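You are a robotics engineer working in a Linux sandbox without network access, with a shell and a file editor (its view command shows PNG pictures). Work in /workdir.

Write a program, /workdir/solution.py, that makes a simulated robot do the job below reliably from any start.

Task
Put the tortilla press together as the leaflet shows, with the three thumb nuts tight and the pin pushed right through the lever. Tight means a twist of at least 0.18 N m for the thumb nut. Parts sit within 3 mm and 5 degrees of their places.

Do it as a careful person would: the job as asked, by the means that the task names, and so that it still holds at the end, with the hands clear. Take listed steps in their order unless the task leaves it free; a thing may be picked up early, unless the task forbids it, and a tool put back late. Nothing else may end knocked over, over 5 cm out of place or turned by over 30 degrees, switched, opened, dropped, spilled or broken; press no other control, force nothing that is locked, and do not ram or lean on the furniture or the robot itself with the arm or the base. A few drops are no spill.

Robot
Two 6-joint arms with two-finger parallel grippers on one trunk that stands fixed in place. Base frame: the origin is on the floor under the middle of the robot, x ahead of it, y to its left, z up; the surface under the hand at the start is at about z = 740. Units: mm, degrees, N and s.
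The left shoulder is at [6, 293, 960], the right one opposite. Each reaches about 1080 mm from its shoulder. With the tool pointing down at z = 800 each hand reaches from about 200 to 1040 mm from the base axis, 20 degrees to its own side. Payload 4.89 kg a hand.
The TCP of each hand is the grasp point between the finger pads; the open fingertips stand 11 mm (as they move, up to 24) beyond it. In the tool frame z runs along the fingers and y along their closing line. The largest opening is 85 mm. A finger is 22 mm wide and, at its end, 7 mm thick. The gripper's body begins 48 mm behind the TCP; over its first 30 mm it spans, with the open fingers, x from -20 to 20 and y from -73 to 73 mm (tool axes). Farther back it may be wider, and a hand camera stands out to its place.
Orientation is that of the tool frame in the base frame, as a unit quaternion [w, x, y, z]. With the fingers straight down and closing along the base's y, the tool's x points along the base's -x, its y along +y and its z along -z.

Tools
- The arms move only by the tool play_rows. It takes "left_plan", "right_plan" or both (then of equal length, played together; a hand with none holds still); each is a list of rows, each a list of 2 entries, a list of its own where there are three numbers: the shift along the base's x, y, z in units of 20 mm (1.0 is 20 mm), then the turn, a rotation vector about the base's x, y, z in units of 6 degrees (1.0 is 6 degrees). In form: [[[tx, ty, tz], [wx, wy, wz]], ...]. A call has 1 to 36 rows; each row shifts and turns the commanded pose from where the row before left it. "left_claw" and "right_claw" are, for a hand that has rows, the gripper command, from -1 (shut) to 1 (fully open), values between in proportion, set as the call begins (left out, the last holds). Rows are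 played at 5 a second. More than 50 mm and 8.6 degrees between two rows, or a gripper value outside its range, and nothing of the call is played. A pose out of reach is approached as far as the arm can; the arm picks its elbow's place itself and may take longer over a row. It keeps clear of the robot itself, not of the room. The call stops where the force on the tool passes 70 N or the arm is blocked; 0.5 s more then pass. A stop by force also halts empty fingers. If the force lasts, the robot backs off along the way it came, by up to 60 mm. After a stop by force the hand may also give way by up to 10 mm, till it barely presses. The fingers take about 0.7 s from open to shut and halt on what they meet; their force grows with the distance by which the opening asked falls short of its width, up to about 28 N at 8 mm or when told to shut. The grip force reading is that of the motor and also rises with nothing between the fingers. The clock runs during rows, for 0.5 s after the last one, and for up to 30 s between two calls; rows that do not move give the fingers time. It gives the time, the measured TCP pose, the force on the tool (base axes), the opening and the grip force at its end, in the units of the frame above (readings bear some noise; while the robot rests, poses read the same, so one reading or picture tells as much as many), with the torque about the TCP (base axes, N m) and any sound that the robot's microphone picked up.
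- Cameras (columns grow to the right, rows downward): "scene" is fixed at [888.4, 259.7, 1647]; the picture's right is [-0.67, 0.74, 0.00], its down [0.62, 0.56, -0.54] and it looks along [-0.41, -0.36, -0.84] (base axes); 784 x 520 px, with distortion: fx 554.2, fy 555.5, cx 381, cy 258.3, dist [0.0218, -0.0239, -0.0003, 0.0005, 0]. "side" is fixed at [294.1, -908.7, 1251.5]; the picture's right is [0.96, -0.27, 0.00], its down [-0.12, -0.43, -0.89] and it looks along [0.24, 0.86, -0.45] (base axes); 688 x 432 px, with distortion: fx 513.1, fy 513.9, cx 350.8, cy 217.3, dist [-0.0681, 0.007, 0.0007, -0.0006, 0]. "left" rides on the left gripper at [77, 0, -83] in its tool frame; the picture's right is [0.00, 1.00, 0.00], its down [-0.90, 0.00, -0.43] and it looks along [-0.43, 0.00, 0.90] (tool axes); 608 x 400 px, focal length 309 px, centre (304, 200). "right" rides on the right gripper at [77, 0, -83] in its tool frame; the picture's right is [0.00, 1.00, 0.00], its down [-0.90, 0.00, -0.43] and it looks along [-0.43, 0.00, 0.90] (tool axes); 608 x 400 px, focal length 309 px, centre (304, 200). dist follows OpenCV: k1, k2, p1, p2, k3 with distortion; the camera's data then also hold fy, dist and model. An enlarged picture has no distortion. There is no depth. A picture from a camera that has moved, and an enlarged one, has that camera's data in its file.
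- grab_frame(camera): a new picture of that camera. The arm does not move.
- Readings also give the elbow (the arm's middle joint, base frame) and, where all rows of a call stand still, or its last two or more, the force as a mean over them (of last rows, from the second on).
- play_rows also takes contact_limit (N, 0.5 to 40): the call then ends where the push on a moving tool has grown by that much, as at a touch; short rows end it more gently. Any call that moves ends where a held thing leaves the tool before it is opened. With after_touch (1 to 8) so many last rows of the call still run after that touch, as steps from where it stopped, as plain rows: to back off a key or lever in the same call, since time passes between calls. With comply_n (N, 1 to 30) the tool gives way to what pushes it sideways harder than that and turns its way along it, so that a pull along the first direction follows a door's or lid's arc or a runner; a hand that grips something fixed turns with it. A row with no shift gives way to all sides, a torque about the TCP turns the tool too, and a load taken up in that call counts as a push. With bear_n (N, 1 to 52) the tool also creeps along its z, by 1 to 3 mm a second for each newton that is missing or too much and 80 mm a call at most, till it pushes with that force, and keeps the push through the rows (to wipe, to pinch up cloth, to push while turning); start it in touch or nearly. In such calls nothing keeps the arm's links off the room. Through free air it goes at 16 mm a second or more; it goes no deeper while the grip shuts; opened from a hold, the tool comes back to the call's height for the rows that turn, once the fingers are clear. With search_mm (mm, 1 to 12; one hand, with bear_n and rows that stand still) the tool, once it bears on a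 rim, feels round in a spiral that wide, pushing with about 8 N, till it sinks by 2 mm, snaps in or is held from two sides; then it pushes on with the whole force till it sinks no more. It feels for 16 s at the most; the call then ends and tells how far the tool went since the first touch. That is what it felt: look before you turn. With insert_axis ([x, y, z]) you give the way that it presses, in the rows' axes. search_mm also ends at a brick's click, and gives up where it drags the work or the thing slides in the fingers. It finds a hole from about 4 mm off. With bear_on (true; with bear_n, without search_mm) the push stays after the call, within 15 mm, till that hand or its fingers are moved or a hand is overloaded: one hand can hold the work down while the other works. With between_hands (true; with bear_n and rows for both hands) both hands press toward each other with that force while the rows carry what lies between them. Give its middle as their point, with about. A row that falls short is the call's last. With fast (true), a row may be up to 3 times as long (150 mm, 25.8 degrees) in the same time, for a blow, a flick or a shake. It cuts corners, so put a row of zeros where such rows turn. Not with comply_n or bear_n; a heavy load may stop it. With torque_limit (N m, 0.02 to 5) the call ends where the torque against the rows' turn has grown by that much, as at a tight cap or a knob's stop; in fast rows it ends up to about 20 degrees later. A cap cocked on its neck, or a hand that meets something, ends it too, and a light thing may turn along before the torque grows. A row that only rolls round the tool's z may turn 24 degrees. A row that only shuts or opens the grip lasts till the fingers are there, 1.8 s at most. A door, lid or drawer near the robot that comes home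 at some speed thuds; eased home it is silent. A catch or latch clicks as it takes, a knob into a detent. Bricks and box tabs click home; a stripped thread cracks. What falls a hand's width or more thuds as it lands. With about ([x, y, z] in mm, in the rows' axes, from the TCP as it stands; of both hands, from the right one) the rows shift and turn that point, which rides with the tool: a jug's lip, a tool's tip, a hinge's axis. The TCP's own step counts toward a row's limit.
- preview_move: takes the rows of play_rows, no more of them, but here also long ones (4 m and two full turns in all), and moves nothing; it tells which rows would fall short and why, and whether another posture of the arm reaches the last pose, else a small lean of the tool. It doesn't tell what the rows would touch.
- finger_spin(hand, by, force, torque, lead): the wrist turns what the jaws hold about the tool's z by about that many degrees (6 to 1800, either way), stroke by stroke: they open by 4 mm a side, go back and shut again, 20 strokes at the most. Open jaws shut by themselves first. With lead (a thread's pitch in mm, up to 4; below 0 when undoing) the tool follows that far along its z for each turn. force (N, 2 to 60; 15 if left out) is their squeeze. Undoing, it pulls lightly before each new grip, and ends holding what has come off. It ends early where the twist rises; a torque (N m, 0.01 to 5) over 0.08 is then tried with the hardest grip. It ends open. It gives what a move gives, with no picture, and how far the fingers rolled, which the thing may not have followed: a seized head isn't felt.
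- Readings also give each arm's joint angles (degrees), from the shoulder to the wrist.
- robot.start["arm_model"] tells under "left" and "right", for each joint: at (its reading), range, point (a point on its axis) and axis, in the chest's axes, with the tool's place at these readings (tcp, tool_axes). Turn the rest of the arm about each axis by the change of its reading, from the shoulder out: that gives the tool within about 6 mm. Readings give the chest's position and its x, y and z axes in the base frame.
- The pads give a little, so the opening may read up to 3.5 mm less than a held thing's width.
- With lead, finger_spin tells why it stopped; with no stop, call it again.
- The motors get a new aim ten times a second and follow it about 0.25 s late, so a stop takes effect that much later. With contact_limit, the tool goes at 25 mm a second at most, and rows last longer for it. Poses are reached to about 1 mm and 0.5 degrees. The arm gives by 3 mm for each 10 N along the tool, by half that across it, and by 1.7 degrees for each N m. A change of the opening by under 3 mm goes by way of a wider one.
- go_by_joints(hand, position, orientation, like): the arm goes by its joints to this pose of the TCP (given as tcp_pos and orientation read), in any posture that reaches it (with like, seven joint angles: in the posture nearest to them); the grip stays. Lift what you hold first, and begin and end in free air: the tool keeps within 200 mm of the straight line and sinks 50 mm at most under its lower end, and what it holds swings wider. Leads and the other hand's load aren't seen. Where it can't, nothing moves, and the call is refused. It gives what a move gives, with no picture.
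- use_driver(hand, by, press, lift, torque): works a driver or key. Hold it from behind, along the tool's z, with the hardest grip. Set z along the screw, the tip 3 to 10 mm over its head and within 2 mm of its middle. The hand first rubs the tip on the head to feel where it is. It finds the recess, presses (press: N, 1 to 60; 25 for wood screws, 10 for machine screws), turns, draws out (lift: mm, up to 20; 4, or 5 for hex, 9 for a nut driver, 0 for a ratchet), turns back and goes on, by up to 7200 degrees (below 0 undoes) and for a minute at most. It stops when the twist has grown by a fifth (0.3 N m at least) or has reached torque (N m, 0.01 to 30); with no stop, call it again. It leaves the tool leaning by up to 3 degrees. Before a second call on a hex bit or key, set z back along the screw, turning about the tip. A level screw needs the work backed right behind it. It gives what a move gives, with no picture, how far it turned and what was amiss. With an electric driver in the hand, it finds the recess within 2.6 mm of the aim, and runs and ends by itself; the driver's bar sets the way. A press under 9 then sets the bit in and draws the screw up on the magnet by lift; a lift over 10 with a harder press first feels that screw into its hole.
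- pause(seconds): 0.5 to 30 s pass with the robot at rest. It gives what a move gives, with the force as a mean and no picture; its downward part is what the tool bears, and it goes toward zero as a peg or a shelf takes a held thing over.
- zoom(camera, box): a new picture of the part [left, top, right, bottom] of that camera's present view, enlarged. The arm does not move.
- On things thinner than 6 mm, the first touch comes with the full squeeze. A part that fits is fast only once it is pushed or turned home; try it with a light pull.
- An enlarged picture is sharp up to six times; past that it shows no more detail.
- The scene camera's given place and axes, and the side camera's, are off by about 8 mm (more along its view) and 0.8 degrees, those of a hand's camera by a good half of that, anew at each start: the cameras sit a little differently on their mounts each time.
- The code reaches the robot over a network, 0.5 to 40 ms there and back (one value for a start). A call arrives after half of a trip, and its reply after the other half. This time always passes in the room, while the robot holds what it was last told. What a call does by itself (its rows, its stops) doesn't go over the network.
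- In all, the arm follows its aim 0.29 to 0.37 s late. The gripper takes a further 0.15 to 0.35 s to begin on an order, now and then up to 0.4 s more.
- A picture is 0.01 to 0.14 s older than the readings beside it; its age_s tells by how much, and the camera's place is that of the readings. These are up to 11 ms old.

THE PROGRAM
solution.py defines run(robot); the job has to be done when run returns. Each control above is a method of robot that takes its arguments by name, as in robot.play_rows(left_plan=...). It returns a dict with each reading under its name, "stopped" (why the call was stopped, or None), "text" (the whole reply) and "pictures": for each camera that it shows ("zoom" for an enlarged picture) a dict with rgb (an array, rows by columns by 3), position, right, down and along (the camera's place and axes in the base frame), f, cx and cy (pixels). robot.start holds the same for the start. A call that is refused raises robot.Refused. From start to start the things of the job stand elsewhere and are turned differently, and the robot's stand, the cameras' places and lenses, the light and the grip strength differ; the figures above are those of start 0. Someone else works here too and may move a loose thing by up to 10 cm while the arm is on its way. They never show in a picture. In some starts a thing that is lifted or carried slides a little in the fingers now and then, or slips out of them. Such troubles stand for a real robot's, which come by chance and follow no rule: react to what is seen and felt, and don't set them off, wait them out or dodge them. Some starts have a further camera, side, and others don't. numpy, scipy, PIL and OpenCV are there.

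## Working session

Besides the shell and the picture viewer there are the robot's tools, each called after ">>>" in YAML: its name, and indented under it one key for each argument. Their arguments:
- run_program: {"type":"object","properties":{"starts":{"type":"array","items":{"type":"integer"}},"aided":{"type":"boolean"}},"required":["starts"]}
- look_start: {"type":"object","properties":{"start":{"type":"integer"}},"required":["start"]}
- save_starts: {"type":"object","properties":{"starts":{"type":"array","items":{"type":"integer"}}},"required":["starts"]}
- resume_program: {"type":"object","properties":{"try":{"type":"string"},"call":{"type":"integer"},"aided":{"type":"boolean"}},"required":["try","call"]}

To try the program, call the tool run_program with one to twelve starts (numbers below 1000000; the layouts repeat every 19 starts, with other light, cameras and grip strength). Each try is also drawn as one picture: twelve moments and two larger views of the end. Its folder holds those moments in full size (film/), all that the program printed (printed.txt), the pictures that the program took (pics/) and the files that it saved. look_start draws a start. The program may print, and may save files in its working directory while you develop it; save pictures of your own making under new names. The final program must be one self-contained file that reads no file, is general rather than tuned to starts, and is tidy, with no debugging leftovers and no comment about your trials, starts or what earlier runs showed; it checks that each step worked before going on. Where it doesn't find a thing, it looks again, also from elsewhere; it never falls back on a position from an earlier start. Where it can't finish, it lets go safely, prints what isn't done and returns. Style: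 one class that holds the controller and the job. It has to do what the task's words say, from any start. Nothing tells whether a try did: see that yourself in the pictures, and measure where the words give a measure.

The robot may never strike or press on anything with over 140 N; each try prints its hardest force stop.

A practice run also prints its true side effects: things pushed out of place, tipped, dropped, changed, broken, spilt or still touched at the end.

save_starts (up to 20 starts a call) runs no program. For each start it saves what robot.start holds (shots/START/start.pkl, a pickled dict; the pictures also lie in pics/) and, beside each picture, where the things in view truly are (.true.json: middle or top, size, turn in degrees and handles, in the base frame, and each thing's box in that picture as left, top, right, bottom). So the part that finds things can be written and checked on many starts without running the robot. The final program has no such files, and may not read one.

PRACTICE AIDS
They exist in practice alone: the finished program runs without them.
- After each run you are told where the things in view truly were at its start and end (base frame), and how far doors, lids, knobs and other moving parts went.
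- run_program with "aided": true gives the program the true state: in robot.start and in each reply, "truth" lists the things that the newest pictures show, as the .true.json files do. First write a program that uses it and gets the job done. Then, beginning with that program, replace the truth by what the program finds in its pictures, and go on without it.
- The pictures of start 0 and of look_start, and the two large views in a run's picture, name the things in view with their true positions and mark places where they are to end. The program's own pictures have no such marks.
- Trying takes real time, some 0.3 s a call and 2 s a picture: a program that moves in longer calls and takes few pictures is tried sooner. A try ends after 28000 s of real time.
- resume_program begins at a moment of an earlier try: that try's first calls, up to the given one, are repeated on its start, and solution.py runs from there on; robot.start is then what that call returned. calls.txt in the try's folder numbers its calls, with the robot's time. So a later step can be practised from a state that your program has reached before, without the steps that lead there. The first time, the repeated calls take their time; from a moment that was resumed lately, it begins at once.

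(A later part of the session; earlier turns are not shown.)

```bash
cd /workdir; mkdir -p view; cat > mont.py <<'E'
import pickle,cv2,numpy as np,sys
def mont(ims,cols,size=None):
    if size is None: size=(ims[0].shape[1],ims[0].shape[0])
    ims=[cv2.resize(i,size,interpolation=cv2.INTER_AREA) for i in ims]
    while len(ims)%cols: ims.append(np.zeros_like(ims[0]))
    return np.vstack([np.hstack(ims[i:i+cols]) for i in range(0,len(ims),cols)])
if __name__=='__main__':
    for k,rg in enumerate([range(0,6),range(6,12),range(12,19)]):
        ims=[]
        for s in rg:
            d=pickle.load(open(f'shots/{s}/start.pkl','rb'))
            im=d['pictures']['scene']['rgb'][:,:,::-1].copy()
            cv2.putText(im,str(s),(10,30),0,1,(0,255,0),2)
            ims.append(im)
        cv2.imwrite(f'view/scene{k}.png',mont(ims,2 if k<2 else 3,(784,520) if k<2 else (660,438)))
E
python3 mont.py
```

```text
(no output)
```

View /workdir/view/scene0.png

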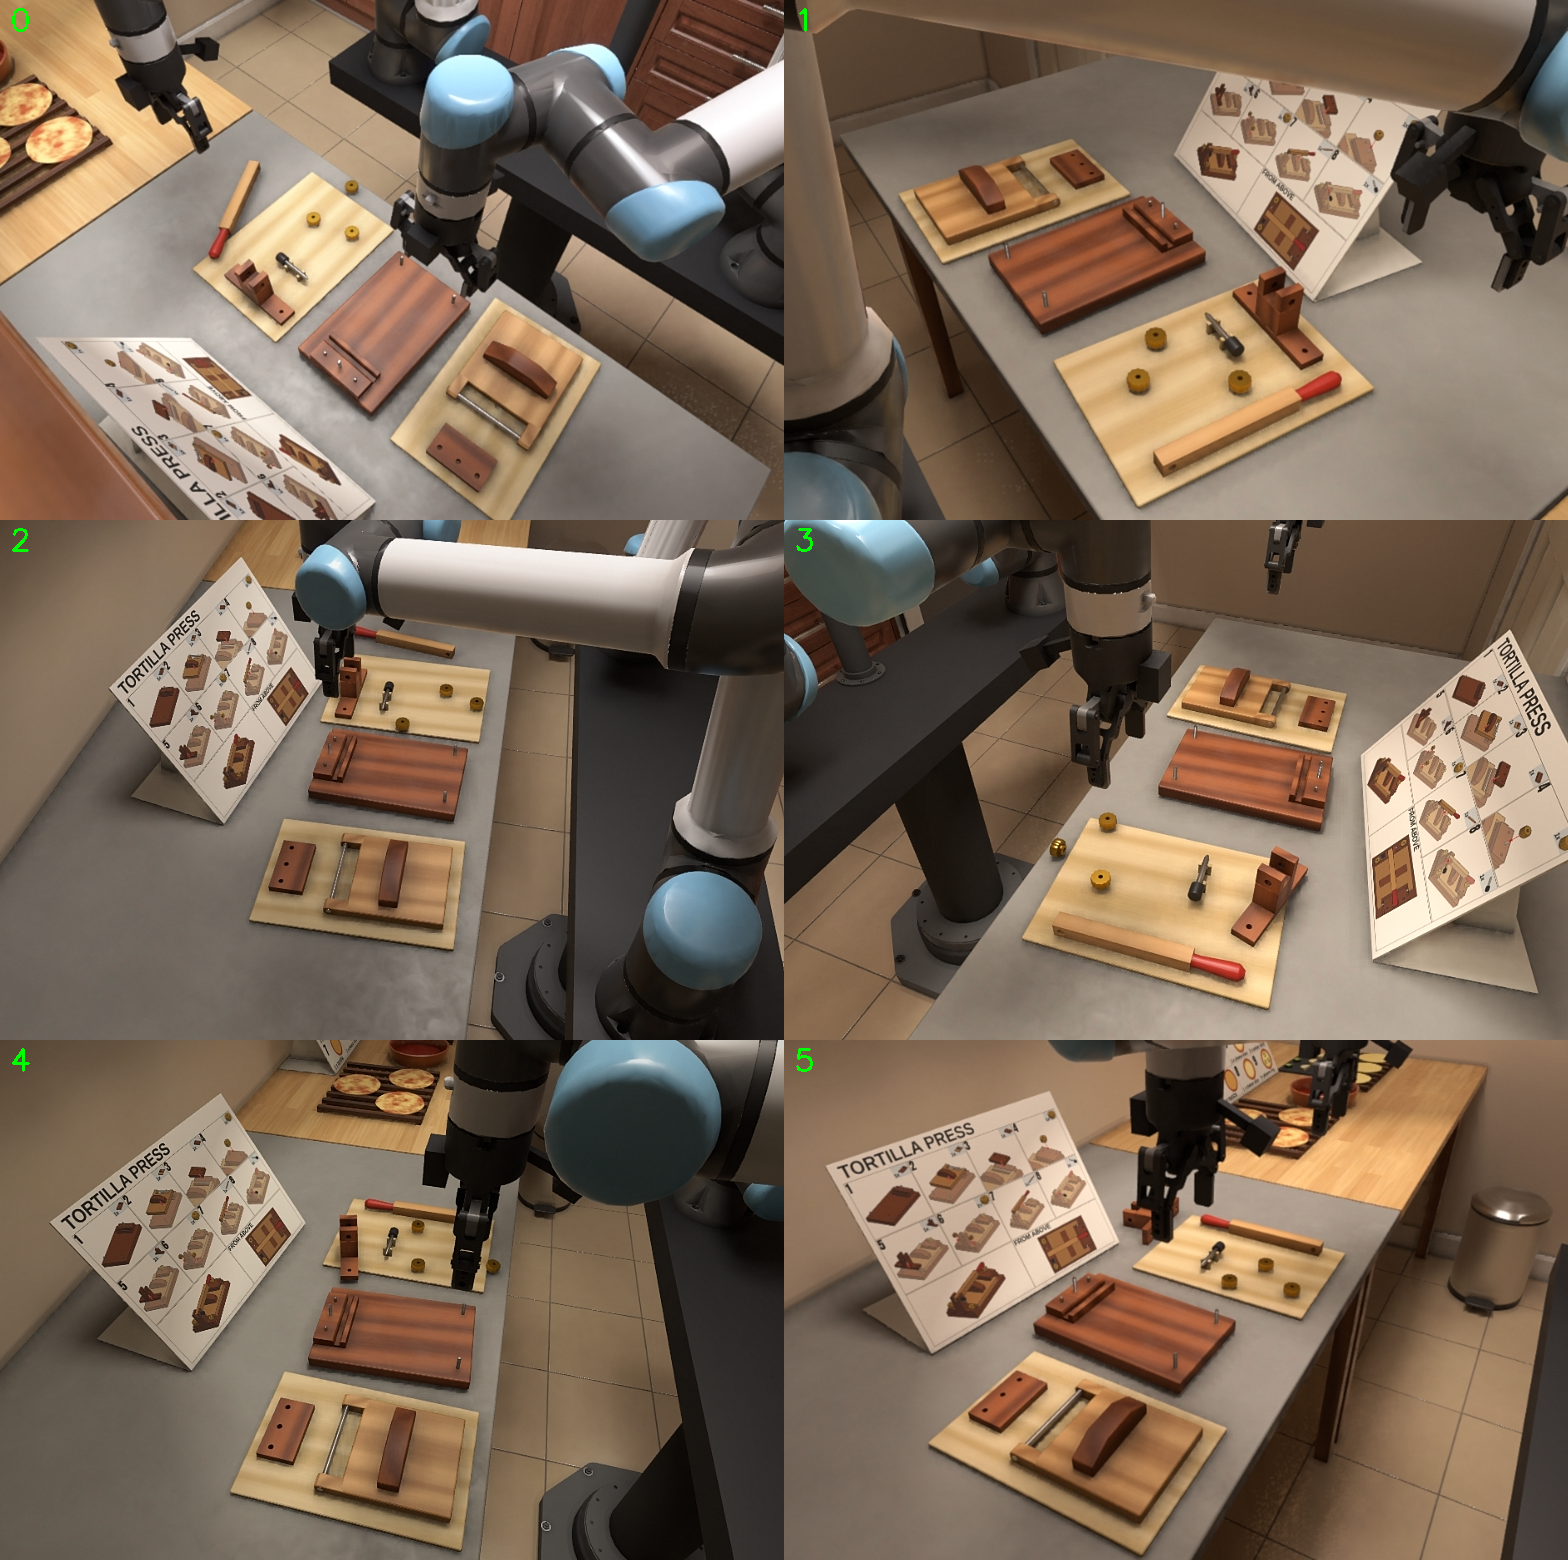

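View /workdir/view/scene1.png

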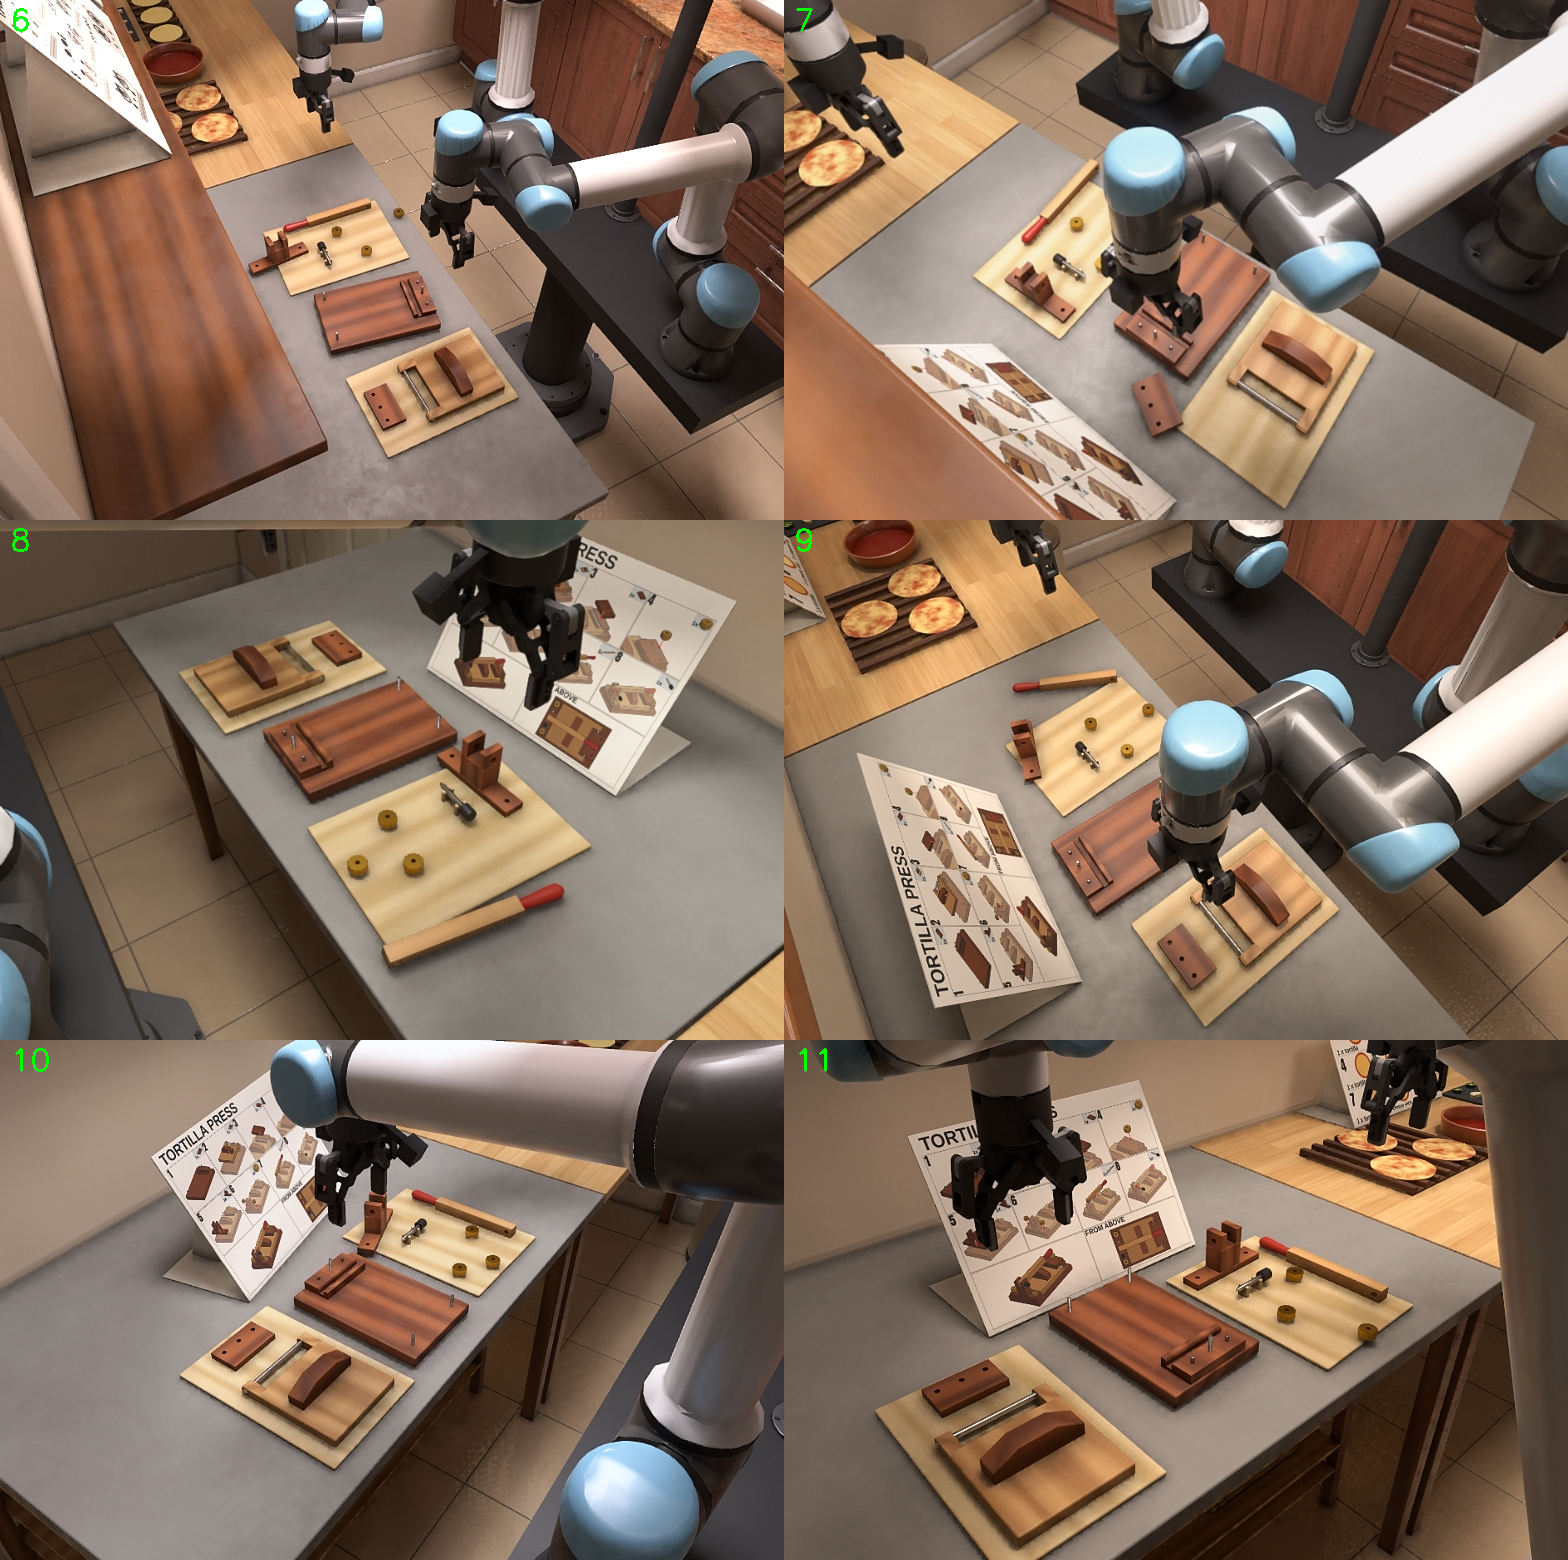

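View /workdir/view/scene2.png

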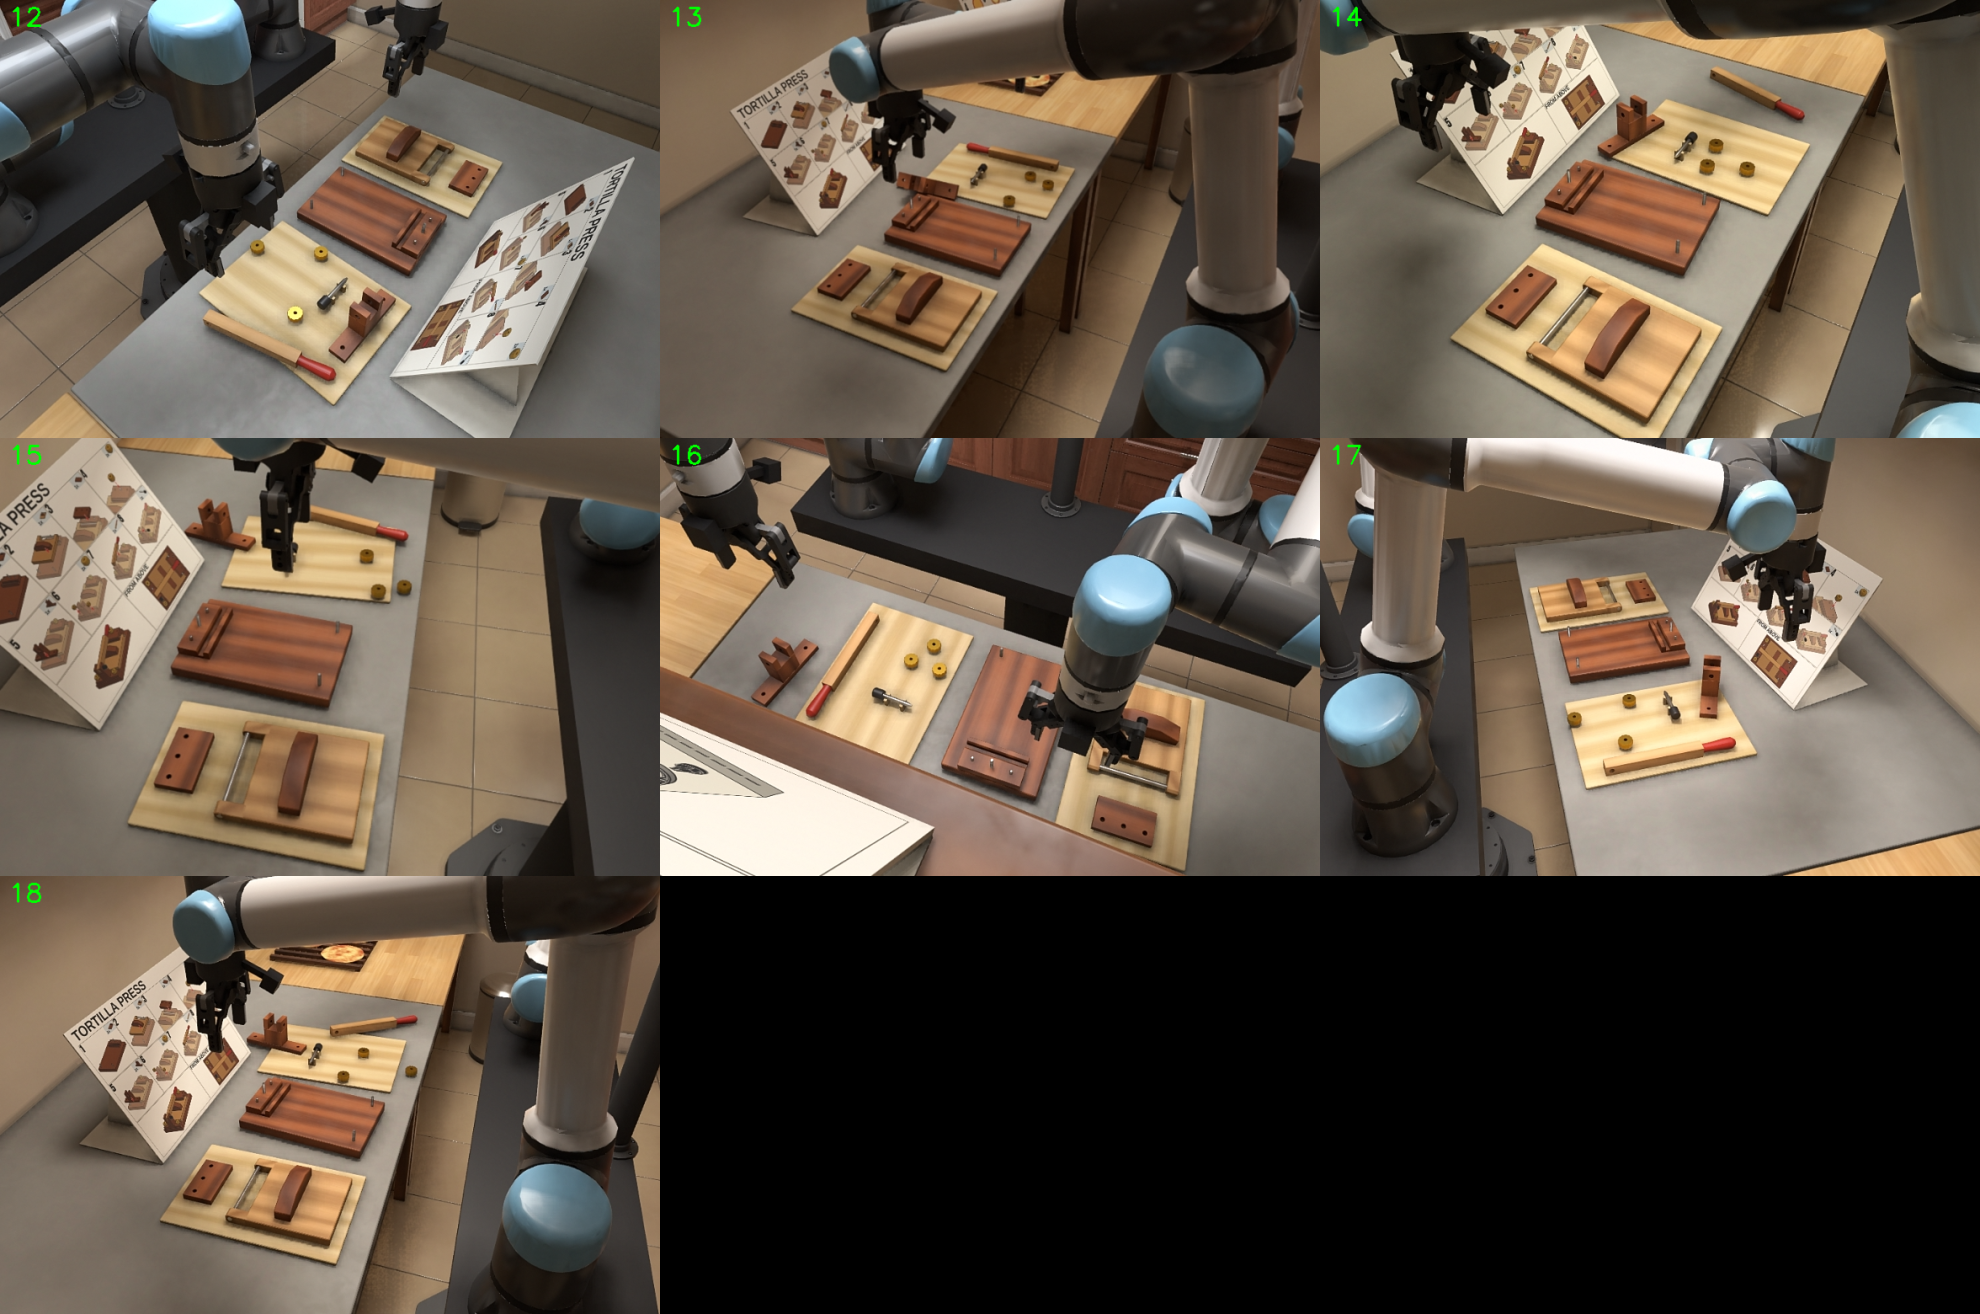

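```bash
cd /workdir; cat > solution.py <<'E'
import numpy as np, cv2
def run(robot):
    print({k:(v if k not in('pictures','text','arm_model') else '') for k,v in robot.start.items()})
    for i,b in enumerate([[40,40,340,320],[40,90,190,220],[130,50,290,180],[70,170,230,320],[170,120,340,260]]):
        r=robot.zoom(camera='scene',box=b)
        print(r['text'])
        p=r['pictures']['zoom']
        print({k:(v if k!='rgb' else v.shape) for k,v in p.items()})
    r=robot.zoom(camera='left',box=[200,100,400,300])
    p=r['pictures']['zoom']
    print({k:(v if k!='rgb' else v.shape) for k,v in p.items()})
    r=robot.play_rows(left_plan=[[[0,0,1],[0,0,0]]]*2)
    print(r['text'],list(r), list(r['pictures']))
    r=robot.grab_frame(camera='left')
    print(r['text'],list(r), list(r['pictures']))
E
```

```text
(no output)
```

>>> run_program:
  starts: [5]
  aided: true

```text
start 5: the program ran to its end; ended at 2 s after 8 calls; force stops 0; side effects: none; picture: runs/002_start5/film.png
truly, at the start (base frame, mm): tortilla press base middle [706.0, -50.0, 773.0], turned -92.0 degrees; pressing plate middle [604.0, 170.0, 774.0], turned -90.0 degrees; hinge block middle [766.0, 170.0, 754.0], turned -90.0 degrees; lever fork middle [878.0, -364.0, 757.0], turned 96.0 degrees; press lever middle [653.0, -408.0, 759.0], turned -90.0 degrees; lever pin middle [690.0, -283.0, 766.0], turned -180.0 degrees; thumb nut middle [630.0, -231.0, 756.0], turned -107.0 degrees; thumb nut middle [597.0, -310.0, 756.0], turned 161.0 degrees; thumb nut middle [529.0, -258.0, 756.0], turned 14.0 degrees; notched parts board middle [651.0, -320.0, 753.0], turned -90.0 degrees; plain parts board middle [651.0, 170.0, 744.0], turned -90.0 degrees
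truly, at the end (base frame, mm): tortilla press base middle [706.0, -50.0, 773.0], turned -92.0 degrees; pressing plate middle [604.0, 170.0, 774.0], turned -90.0 degrees; hinge block middle [766.0, 170.0, 754.0], turned -90.0 degrees; lever fork middle [878.0, -364.0, 757.0], turned 96.0 degrees; press lever middle [653.0, -408.0, 759.0], turned -90.0 degrees; lever pin middle [690.0, -283.0, 766.0], turned -180.0 degrees; thumb nut middle [630.0, -231.0, 756.0], turned -107.0 degrees; thumb nut middle [597.0, -310.0, 756.0], turned 161.0 degrees; thumb nut middle [529.0, -258.0, 756.0], turned 14.0 degrees; notched parts board middle [651.0, -320.0, 753.0], turned -90.0 degrees; plain parts board middle [651.0, 170.0, 744.0], turned -90.0 degrees
.7, 'cy': 673.5, 'age_s': 0.08, 'rgb': (521, 784, 3)}
4.02 times; it has an f, cx and cy of its own
{'position': array([ 259.5,  587.8, 1365.8]), 'right': array([-0.8658, -0.5004,  0.    ]), 'down': array([-0.2883,  0.4987, -0.8174]), 'along': array([ 0.4091, -0.7077, -0.5761]), 'f': 2582.5, 'cx': 1078.3, 'cy': 833.9, 'age_s': 0.073, 'rgb': (521, 784, 3)}
3.48 times; it has an f, cx and cy of its own
{'position': array([ 259.5,  587.8, 1365.8]), 'right': array([-0.8658, -0.5004,  0.    ]), 'down': array([-0.2883,  0.4987, -0.8174]), 'along': array([ 0.4091, -0.7077, -0.5761]), 'f': 2235.9, 'cx': 1194.5, 'cy': 306.2, 'age_s': 0.093, 'rgb': (521, 784, 3)}
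3.73 times; it has an f, cx and cy of its own
{'position': array([ 259.5,  587.8, 1365.8]), 'right': array([-0.8658, -0.5004,  0.    ]), 'down': array([-0.2883,  0.4987, -0.8174]), 'along': array([ 0.4091, -0.7077, -0.5761]), 'f': 2393.9, 'cx': 860.9, 'cy': 513.9, 'age_s': 0.079, 'rgb': (521, 784, 3)}
{'position': array([ 479.6,   63.7, 1123. ]), 'right': array([ 8.0e-04,  1.0e+00, -1.2e-03]), 'down': array([ 9.026e-01, -3.000e-04,  4.303e-01]), 'along': array([ 0.4303, -0.0014, -0.9026]), 'f': 617.5, 'cx': 312.0, 'cy': 200.0, 'age_s': 0.073, 'rgb': (400, 608, 3)}
clock: 1.7
left_tcp_pos: [556.1, 63.6, 1078.9]
left_orientation: [0.0, 0.0, 1.0, 0.0]
left_contact_force: [0.1, 1.2, 0.6]
left_torque: [-0.03, -0.01, -0.02]
left_finger_gap: 85.3
left_gripper_force: 0.0
left_joint angles: [23.0, 14.6, 0.0, 82.8, 97.4, 90.0, 23.0]
left_elbow: [156.4, 370.0, 1372.4]
right_tcp_pos: [523.5, -325.9, 1028.0]
right_orientation: [0.0, 0.0, 1.0, 0.0]
right_contact_force: [-0.1, 0.9, 0.5]
right_torque: [-0.02, 0.02, 0.01]
right_finger_gap: 85.1
right_gripper_force: 0.0
right_joint angles: [-5.0, -2.9, 0.0, 109.8, 107.0, 90.0, -5.0]
right_elbow: [39.5, -409.0, 1384.6]
left joints allow a turn about the tool's z of: [190.0, -150.0]
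chest position: [-0.1, 0.1, 959.8]
chest axes: [[1.0, 0.0, 0.0], [0.0, 1.0, 0.0], [0.0, 0.0, 1.0]] ['stopped', 'text', 'clock', 'left_tcp_pos', 'left_orientation', 'left_contact_force', 'left_torque', 'left_finger_gap', 'left_gripper_force', 'left_joint angles', 'left_elbow', 'right_tcp_pos', 'right_orientation', 'right_contact_force', 'right_torque', 'right_finger_gap', 'right_gripper_force', 'right_joint angles', 'right_elbow', "left joints allow a turn about the tool's z of", 'chest position', 'chest axes', 'truth', 'pictures'] []
taken ['stopped', 'text', 'taken', 'truth', 'pictures'] ['left']
```

```bash
cd /workdir; ls runs/002_start5 runs/002_start5/*/; head -c 1500 runs/002_start5/printed.txt; cat runs/002_start5/calls.txt
```

```text
runs/002_start5:
calls.txt
film
film.png
pics
printed.txt
solution.py

runs/002_start5/film/:
00_0s.png
01_0s.png
02_0s.png
03_0s.png
04_0s.png
05_0s.png
06_2s.png
07_2s.png
08_2s.png
09_2s.png
10_2s.png
11_2s.png

runs/002_start5/pics/:
000_left.json
000_left.png
000_right.json
000_right.png
000_scene.json
000_scene.png
000_side.json
000_side.png
001_zoom.json
001_zoom.png
002_zoom.json
002_zoom.png
003_zoom.json
003_zoom.png
004_zoom.json
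004_zoom.png
005_zoom.json
005_zoom.png
006_zoom.json
006_zoom.png
008_left.json
008_left.png
{'stopped': None, 'text': '', 'clock': 0.0, 'left_tcp_pos': [556.7, 63.9, 1038.8], 'left_orientation': [0.0, 0.0, 1.0, 0.0], 'left_contact_force': [-0.2, -0.3, -0.9], 'left_torque': [-0.02, 0.0, -0.01], 'left_finger_gap': 85.3, 'left_gripper_force': 0.1, 'left_joint angles': [23.0, 15.6, 0.0, 87.4, 103.0, 90.0, 23.0], 'left_elbow': [163.9, 367.9, 1369.7], 'right_tcp_pos': [523.5, -326.0, 1028.0], 'right_orientation': [0.0, 0.0, 1.0, 0.0], 'right_contact_force': [1.0, 0.5, 0.2], 'right_torque': [0.02, 0.0, 0.03], 'right_finger_gap': 85.1, 'right_gripper_force': 0.0, 'right_joint angles': [-5.0, -2.9, 0.0, 109.8, 107.0, 90.0, -5.0], 'right_elbow': [39.5, -409.0, 1384.6], 'chest position': [-0.1, 0.1, 959.8], 'chest axes': [[1.0, 0.0, 0.0], [0.0, 1.0, 0.0], [0.0, 0.0, 1.0]], 'truth': [{'name': 'tortilla press base', 'centre': [706.0, -50.0, 773.0], 'size': [170.0, 265.0, 67.0], 'yaw': -92.0, 'tilt': 0, 'foot_top_z': [740.0, 807.0]}, {'name': 'pressing plate', 'centre': [604.0, 170.0, 774.0], 'size': [152.0, 187.0, 53.0], 'yaw': -90.0, 'tilt': 0, 'foot_top_z': [748.0, 801.0]}, {'name': 'hinge block', 'centre': [766.0, 170.0, 754.0], 'size': [96.0, 55.0, 12.0], 'yaw': -90.0, 'tilt': 0, 'foot_top_z': [748.0, 760.0]}, {'name': 'lever fork', 'centre': [878.0, -364.0, 757.0], 'size': [152.0, 34.0, 80.0], 'yaw': 96.0, 'tilt': 90, 'foot_top_z': [740.0, 774.0]}, {'name': 'press lever', 'centre': [653.0, -408.0, 759.0], 'size': [22.0, 246.0, 22.0], 'yaw': -90.0, 'tilt': 0, 'foot_top_z': [1 0.3 s zoom
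2 0.5 s zoom
3 0.5 s zoom
4 0.6 s zoom
5 0.6 s zoom
6 0.6 s zoom
7 1.7 s play_rows
8 1.7 s grab_frame
```

```bash
cd /workdir; python3 -c "
import cv2
from mont import mont
ims=[cv2.imread(f'runs/002_start5/pics/00{i}_zoom.png') for i in (2,3,4,5)]
cv2.imwrite('view/a.png',mont(ims,2))"
```

```text
(no output)
```

View /workdir/view/a.png

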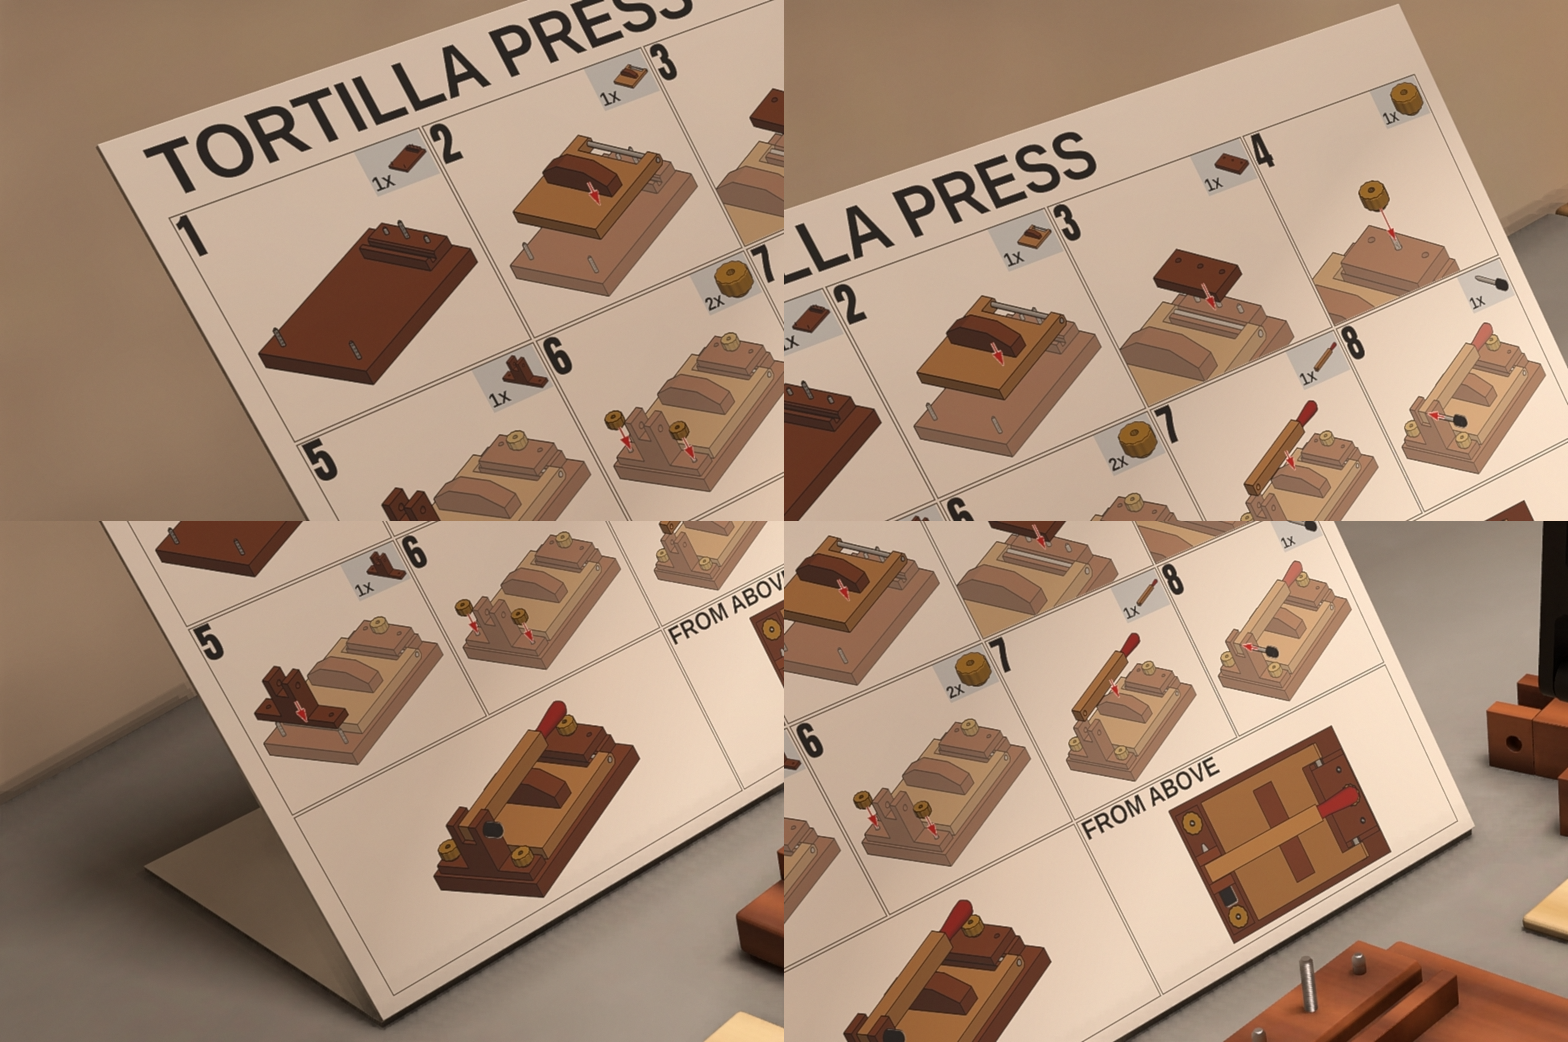

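```bash
cd /workdir; cat > devlib.py <<'E'
import numpy as np, cv2
from scipy.spatial.transform import Rotation as Rot
DOWN=np.array([[-1.,0,0],[0,1,0],[0,0,-1]])
def Rz(a): return Rot.from_euler('z',a,degrees=True).as_matrix()
def Ry(a): return Rot.from_euler('y',a,degrees=True).as_matrix()
def Rx(a): return Rot.from_euler('x',a,degrees=True).as_matrix()
class Dev:
    def __init__(s,robot):
        s.r=robot; s.last=robot.start; s.truth={}
        s.upd(robot.start)
    def upd(s,r):
        if 'left_tcp_pos' in r: s.last=r
        return r
    def pose(s,h):
        q=s.last[h+'_orientation']
        return np.array(s.last[h+'_tcp_pos']),Rot.from_quat([q[1],q[2],q[3],q[0]]).as_matrix()
    def go(s,h,p=None,R=None,claw=None,step=40,**kw):
        p0,R0=s.pose(h)
        p=p0 if p is None else np.array(p,float); R=R0 if R is None else R
        w=Rot.from_matrix(R@R0.T).as_rotvec(degrees=True); d=p-p0
        n=int(max(1,np.ceil(np.linalg.norm(d)/step),np.ceil(np.linalg.norm(w)/8)))
        rows=[[(d/n/20).tolist(),(w/n/6).tolist()]]*n
        a={h+'_plan':rows}
        if claw is not None: a[h+'_claw']=claw
        r=s.upd(s.r.play_rows(**a,**kw))
        p1,R1=s.pose(h)
        print(h,'go',p.round(1),'err',(p1-p).round(1),Rot.from_matrix(R1@R.T).as_rotvec(degrees=True).round(2),r['stopped'],r[h+'_contact_force'],r[h+'_finger_gap'],r['clock'])
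        return r
    def look(s,h,target,yaw,pitch,dist):
        "camera axis through target; pitch = camera axis angle from straight down, toward heading yaw"
        R=Rz(yaw)@Ry(-(pitch-25.5))@DOWN
        along=R@np.array([-0.4305,0,0.9026])
        cam=np.array(target)-along*dist
        s.go(h,cam-R@np.array([77,0,-83.]),R)
    def zoom(s,h,k,c=(304,200)):
        return s.r.zoom(camera=h,box=[int(c[0]-304/k),int(c[1]-200/k),int(c[0]+304/k),int(c[1]+200/k)])
def thing(r,name):
    return [t for t in r['truth'] if t['name']==name]
E
cat > exp1.py <<'E'
def run(robot):
    d=Dev(robot)
    B=np.array([499,-22,765.]); P=np.array([429,208,770.]); H=np.array([591,203,755.])
    F=np.array([620,-270,785.]); N=np.array([546,-250,766.]); L=np.array([496,-371,759.])
    d.go('left',[500,330,1060])
    for yaw,pitch in [(0,0),(0,40),(80,40),(-80,40),(150,30)]:
        if yaw==150: d.go('right',None,Rz(0)@DOWN); d.go('right',None,Rz(80)@DOWN)
        if yaw==-80: d.go('right',None,Rz(0)@DOWN)
        d.look('right',B,yaw,pitch,330); robot.grab_frame(camera='right')
        p=robot.grab_frame(camera='right')['pictures']['right'] if 0 else None
        for off in ([95,0,15],[-110,0,10]):
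            pos,R=d.pose('right'); c=pos+R@np.array([77,0,-83.]); v=R.T@(B+off-c)
            x=v[1]; y=-0.9026*v[0]-0.4305*v[2]; z=-0.4305*v[0]+0.9026*v[2]
            d.zoom('right',3.2,(304+308.7*x/z,200+308.7*y/z))
    d.go('right',None,Rz(70)@DOWN)
    d.go('right',[550,-250,1030],DOWN)
    for yaw,pitch in [(0,0),(0,45),(80,45),(-80,45)]:
        if yaw==-80: d.go('right',None,Rz(0)@DOWN)
        d.look('right',(F+N)/2,yaw,pitch,300); robot.grab_frame(camera='right')
        for T,k in ((F,3),(N,5),(L+[-70,7,0],4),(L+[70,-7,0],4),([517,-321,756],6)):
            pos,R=d.pose('right'); c=pos+R@np.array([77,0,-83.]); v=R.T@(np.array(T)-c)
            x=v[1]; y=-0.9026*v[0]-0.4305*v[2]; z=-0.4305*v[0]+0.9026*v[2]
            try: d.zoom('right',k,(304+308.7*x/z,200+308.7*y/z))
            except robot.Refused as e: print(e)
    d.go('right',[550,-400,1030],DOWN)
    for yaw,pitch in [(0,0),(0,45),(80,45),(-80,45)]:
        if yaw==-80: d.go('left',None,Rz(0)@DOWN)
        d.look('left',P+[50,0,0],yaw,pitch,320); robot.grab_frame(camera='left')
        for T,k in ((P,2.2),(P+[80,0,0],3),(H,4.5)):
            pos,R=d.pose('left'); c=pos+R@np.array([77,0,-83.]); v=R.T@(np.array(T)-c)
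            x=v[1]; y=-0.9026*v[0]-0.4305*v[2]; z=-0.4305*v[0]+0.9026*v[2]
            try: d.zoom('left',k,(304+308.7*x/z,200+308.7*y/z))
            except robot.Refused as e: print(e)
E
cat devlib.py exp1.py > solution.py
```

```text
(no output)
```

>>> run_program:
  starts: [1]
  aided: true

```text
start 1: the program ran to its end; ended at 58 s after 77 calls; force stops 0; side effects: none; picture: runs/003_start1/film.png
truly, at the start (base frame, mm): tortilla press base middle [499.0, -22.0, 773.0], turned -91.0 degrees; pressing plate middle [429.0, 208.0, 774.0], turned -92.0 degrees; hinge block middle [591.0, 203.0, 754.0], turned -92.0 degrees; lever fork middle [620.0, -270.0, 788.0], turned -96.0 degrees; press lever middle [496.0, -371.0, 759.0], turned -96.0 degrees; lever pin middle [546.0, -250.0, 766.0], turned 174.0 degrees; thumb nut middle [476.0, -205.0, 756.0], turned 84.0 degrees; thumb nut middle [517.0, -321.0, 756.0], turned -80.0 degrees; thumb nut middle [420.0, -250.0, 756.0], turned 27.0 degrees; plain parts board middle [476.0, 206.0, 744.0], turned -92.0 degrees; notched parts board middle [503.0, -283.0, 753.0], turned -96.0 degrees; press leaflet middle [823.0, -67.0, 873.0], turned -99.0 degrees
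truly, at the end (base frame, mm): tortilla press base middle [499.0, -22.0, 773.0], turned -91.0 degrees; pressing plate middle [429.0, 208.0, 774.0], turned -92.0 degrees; hinge block middle [591.0, 203.0, 754.0], turned -92.0 degrees; lever fork middle [620.0, -270.0, 788.0], turned -96.0 degrees; press lever middle [496.0, -371.0, 759.0], turned -96.0 degrees; lever pin middle [546.0, -250.0, 766.0], turned 174.0 degrees; thumb nut middle [476.0, -205.0, 756.0], turned 84.0 degrees; thumb nut middle [517.0, -321.0, 756.0], turned -80.0 degrees; thumb nut middle [420.0, -250.0, 756.0], turned 27.0 degrees; plain parts board middle [476.0, 206.0, 744.0], turned -92.0 degrees; notched parts board middle [503.0, -283.0, 753.0], turned -96.0 degrees
left go [ 500.  330. 1060.] err [-0.3  0.4  0.6] [-0.11 -0.    0.  ] None [-0.2, 0.2, -0.2] 84.9 2.6
right go [532.8 -22.  986.9] err [-1.3 -0.1 -0.6] [-0.39 -0.07 -0.15] None [-0.1, 0.6, 0.6] 85.1 5.6
right go [382.2 -22.  956.7] err [ 0.3 -0.4  0.2] [ 0.3  -0.2   0.38] None [-0.5, -0.4, -0.8] 85.1 7.6
right go [ 478.7 -137.   956.7] err [-0.  -0.4 -0. ] [-0.33 -0.19  0.16] None [-0.1, 0.0, 0.1] 85.1 10.4
right go [ 478.7 -137.4  956.7] err [-0.4  0.6  0.1] [ 0.34 -0.23 -0.46] None [-0.4, 1.2, 0.6] 85.1 13.3
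right go [478.7  93.  956.7] err [-0.7 -0.2  0.1] [0.2  0.23 0.04] None [-0.5, 0.3, 0.2] 85.1 16.2
right go [478.   92.8 956.8] err [ 1.2 -0.1  0.4] [ 0.34 -0.11  0.46] None [0.5, -0.3, 0.4] 85.1 19.2
right go [479.2  92.7 957.2] err [-0.4  0.2 -0.2] [-0.03 -0.32 -0.14] None [-0.3, -0.5, 0.0] 85.1 21.8
right go [569.8 -62.9 974.1] err [-0.7 -0.4 -0.2] [ 0.03 -0.24 -0.16] None [0.3, 0.5, 0.3] 85.1 24.3
right go [569.1 -63.3 973.9] err [0.2 0.1 0.2] [-0.04  0.25  0.05] None [-0.1, 0.6, -0.8] 85.1 27.1
right go [ 550. -250. 1030.] err [0.2 0.  0.2] [ 0.    0.   -0.11] None [1.3, -0.6, 0.1] 85.1 29.5
right go [ 616.8 -260.   967.4] err [-1.   0.5 -0.7] [-0.22 -0.32  0.05] None [-0.8, 0.3, 0.3] 85.1 31.0
-4 is not a number from 0 to 400
right go [ 471.2 -260.   935.1] err [ 0.7 -1.  -0. ] [0.09 0.16 0.13] None [-0.6, -0.5, -0.7] 85.1 33.1
-39 is not a number from 0 to 400
right go [ 563.6 -370.1  935.1] err [ 0.3  0.4 -0.3] [0.12 0.21 0.08] None [-0.1, 1.0, -0.6] 85.1 36.0
right go [ 563.9 -369.7  934.8] err [ 0.3 -0.7  0.9] [-0.23  0.34  0.  ] None [-0.1, 0.6, -0.9] 85.1 39.1
right go [ 563.6 -149.9  935.1] err [-0.5  0.5 -0.4] [-0.22  0.02  0.29] None [0.2, 0.1, -0.8] 85.1 41.9
right go [ 550. -400. 1030.] err [-0.1 -0.2 -0.4] [ 0.11 -0.11 -0.23] None [-0.5, -0.5, -0.3] 85.1 45.0
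left go [512.8 208.  981.9] err [ 0.2 -0.8 -0.4] [ 0.45  0.15 -0.1 ] None [0.0, -0.1, 0.9] 84.9 46.5
left go [353.  208.  943.7] err [-1.4  0.5 -1. ] [-0.66 -0.31 -0.23] None [0.2, 0.2, 0.2] 84.9 48.5
left go [457.1  83.9 943.7] err [ 0.8 -0.8  0.6] [-0.26  0.35 -0.07] None [0.5, -0.2, -0.1] 84.9 51.6
left go [457.9  83.1 944.3] err [-0.2 -0.1  0. ] [ 0.23 -0.34  0.  ] None [-0.6, 0.0, -0.4] 84.9 54.6
left go [457.1 332.1 943.7] err [-0.2  0.3 -0. ] [ 0.02  0.39 -0.11] None [-0.2, -0.1, -0.5] 84.9 57.5
```

```bash
cd /workdir; ls runs; cat runs/003*/printed.txt; ls runs/003*/pics/*.png | xargs -n1 basename | tr '\n' ' '
```

```text
002_start5
003_start1
left go [ 500.  330. 1060.] err [-0.3  0.4  0.6] [-0.11 -0.    0.  ] None [-0.2, 0.2, -0.2] 84.9 2.6
right go [532.8 -22.  986.9] err [-1.3 -0.1 -0.6] [-0.39 -0.07 -0.15] None [-0.1, 0.6, 0.6] 85.1 5.6
right go [382.2 -22.  956.7] err [ 0.3 -0.4  0.2] [ 0.3  -0.2   0.38] None [-0.5, -0.4, -0.8] 85.1 7.6
right go [ 478.7 -137.   956.7] err [-0.  -0.4 -0. ] [-0.33 -0.19  0.16] None [-0.1, 0.0, 0.1] 85.1 10.4
right go [ 478.7 -137.4  956.7] err [-0.4  0.6  0.1] [ 0.34 -0.23 -0.46] None [-0.4, 1.2, 0.6] 85.1 13.3
right go [478.7  93.  956.7] err [-0.7 -0.2  0.1] [0.2  0.23 0.04] None [-0.5, 0.3, 0.2] 85.1 16.2
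right go [478.   92.8 956.8] err [ 1.2 -0.1  0.4] [ 0.34 -0.11  0.46] None [0.5, -0.3, 0.4] 85.1 19.2
right go [479.2  92.7 957.2] err [-0.4  0.2 -0.2] [-0.03 -0.32 -0.14] None [-0.3, -0.5, 0.0] 85.1 21.8
right go [569.8 -62.9 974.1] err [-0.7 -0.4 -0.2] [ 0.03 -0.24 -0.16] None [0.3, 0.5, 0.3] 85.1 24.3
right go [569.1 -63.3 973.9] err [0.2 0.1 0.2] [-0.04  0.25  0.05] None [-0.1, 0.6, -0.8] 85.1 27.1
right go [ 550. -250. 1030.] err [0.2 0.  0.2] [ 0.    0.   -0.11] None [1.3, -0.6, 0.1] 85.1 29.5
right go [ 616.8 -260.   967.4] err [-1.   0.5 -0.7] [-0.22 -0.32  0.05] None [-0.8, 0.3, 0.3] 85.1 31.0
-4 is not a number from 0 to 400
right go [ 471.2 -260.   935.1] err [ 0.7 -1.  -0. ] [0.09 0.16 0.13] None [-0.6, -0.5, -0.7] 85.1 33.1
-39 is not a number from 0 to 400
right go [ 563.6 -370.1  935.1] err [ 0.3  0.4 -0.3] [0.12 0.21 0.08] None [-0.1, 1.0, -0.6] 85.1 36.0
right go [ 563.9 -369.7  934.8] err [ 0.3 -0.7  0.9] [-0.23  0.34  0.  ] None [-0.1, 0.6, -0.9] 85.1 39.1
right go [ 563.6 -149.9  935.1] err [-0.5  0.5 -0.4] [-0.22  0.02  0.29] None [0.2, 0.1, -0.8] 85.1 41.9
right go [ 550. -400. 1030.] err [-0.1 -0.2 -0.4] [ 0.11 -0.11 -0.23] None [-0.5, -0.5, -0.3] 85.1 45.0
left go [512.8 208.  981.9] err [ 0.2 -0.8 -0.4] [ 0.45  0.15 -0.1 ] None [0.0, -0.1, 0.9] 84.9 46.5
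left go [353.  208.  943.7] err [-1.4  0.5 -1. ] [-0.66 -0.31 -0.23] None [0.2, 0.2, 0.2] 84.9 48.5
left go [457.1  83.9 943.7] err [ 0.8 -0.8  0.6] [-0.26  0.35 -0.07] None [0.5, -0.2, -0.1] 84.9 51.6
left go [457.9  83.1 944.3] err [-0.2 -0.1  0. ] [ 0.23 -0.34  0.  ] None [-0.6, 0.0, -0.4] 84.9 54.6
left go [457.1 332.1 943.7] err [-0.2  0.3 -0. ] [ 0.02  0.39 -0.11] None [-0.2, -0.1, -0.5] 84.9 57.5
000_left.png 000_right.png 000_scene.png 000_side.png 004_right.png 005_zoom.png 006_zoom.png 008_right.png 009_zoom.png 010_zoom.png 012_right.png 013_zoom.png 014_zoom.png 018_right.png 019_zoom.png 020_zoom.png 026_right.png 027_zoom.png 028_zoom.png 033_right.png 034_zoom.png 035_zoom.png 036_zoom.png 037_zoom.png 039_right.png 040_zoom.png 041_zoom.png 042_zoom.png 043_zoom.png 046_right.png 047_zoom.png 048_zoom.png 049_zoom.png 050_zoom.png 051_zoom.png 055_right.png 056_zoom.png 057_zoom.png 058_zoom.png 059_zoom.png 060_zoom.png 063_left.png 064_zoom.png 065_zoom.png 066_zoom.png 069_left.png 070_zoom.png 071_zoom.png 072_zoom.png 074_left.png 075_zoom.png 076_zoom.png 077_zoom.png 081_left.png 082_zoom.png 083_zoom.png 084_zoom.png 
```

```bash
cd /workdir; cat > m.py <<'E'
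import cv2,sys,glob
from mont import mont
run=glob.glob(f'runs/{sys.argv[1]}*')[0]; cols=int(sys.argv[2]); sc=float(sys.argv[3])
ims=[]
for i in sys.argv[4:]:
    for f in sorted(glob.glob(f'{run}/pics/{int(i):03d}_*.png')):
        im=cv2.imread(f); cv2.putText(im,i,(4,16),0,0.5,(0,255,0),1); ims.append(im)
cv2.imwrite('view/a.png',mont(ims,cols,(int(608*sc),int(400*sc))))
E
python3 m.py 003 3 1 4 5 6 9 13 19 10 14 27
```

```text
(no output)
```

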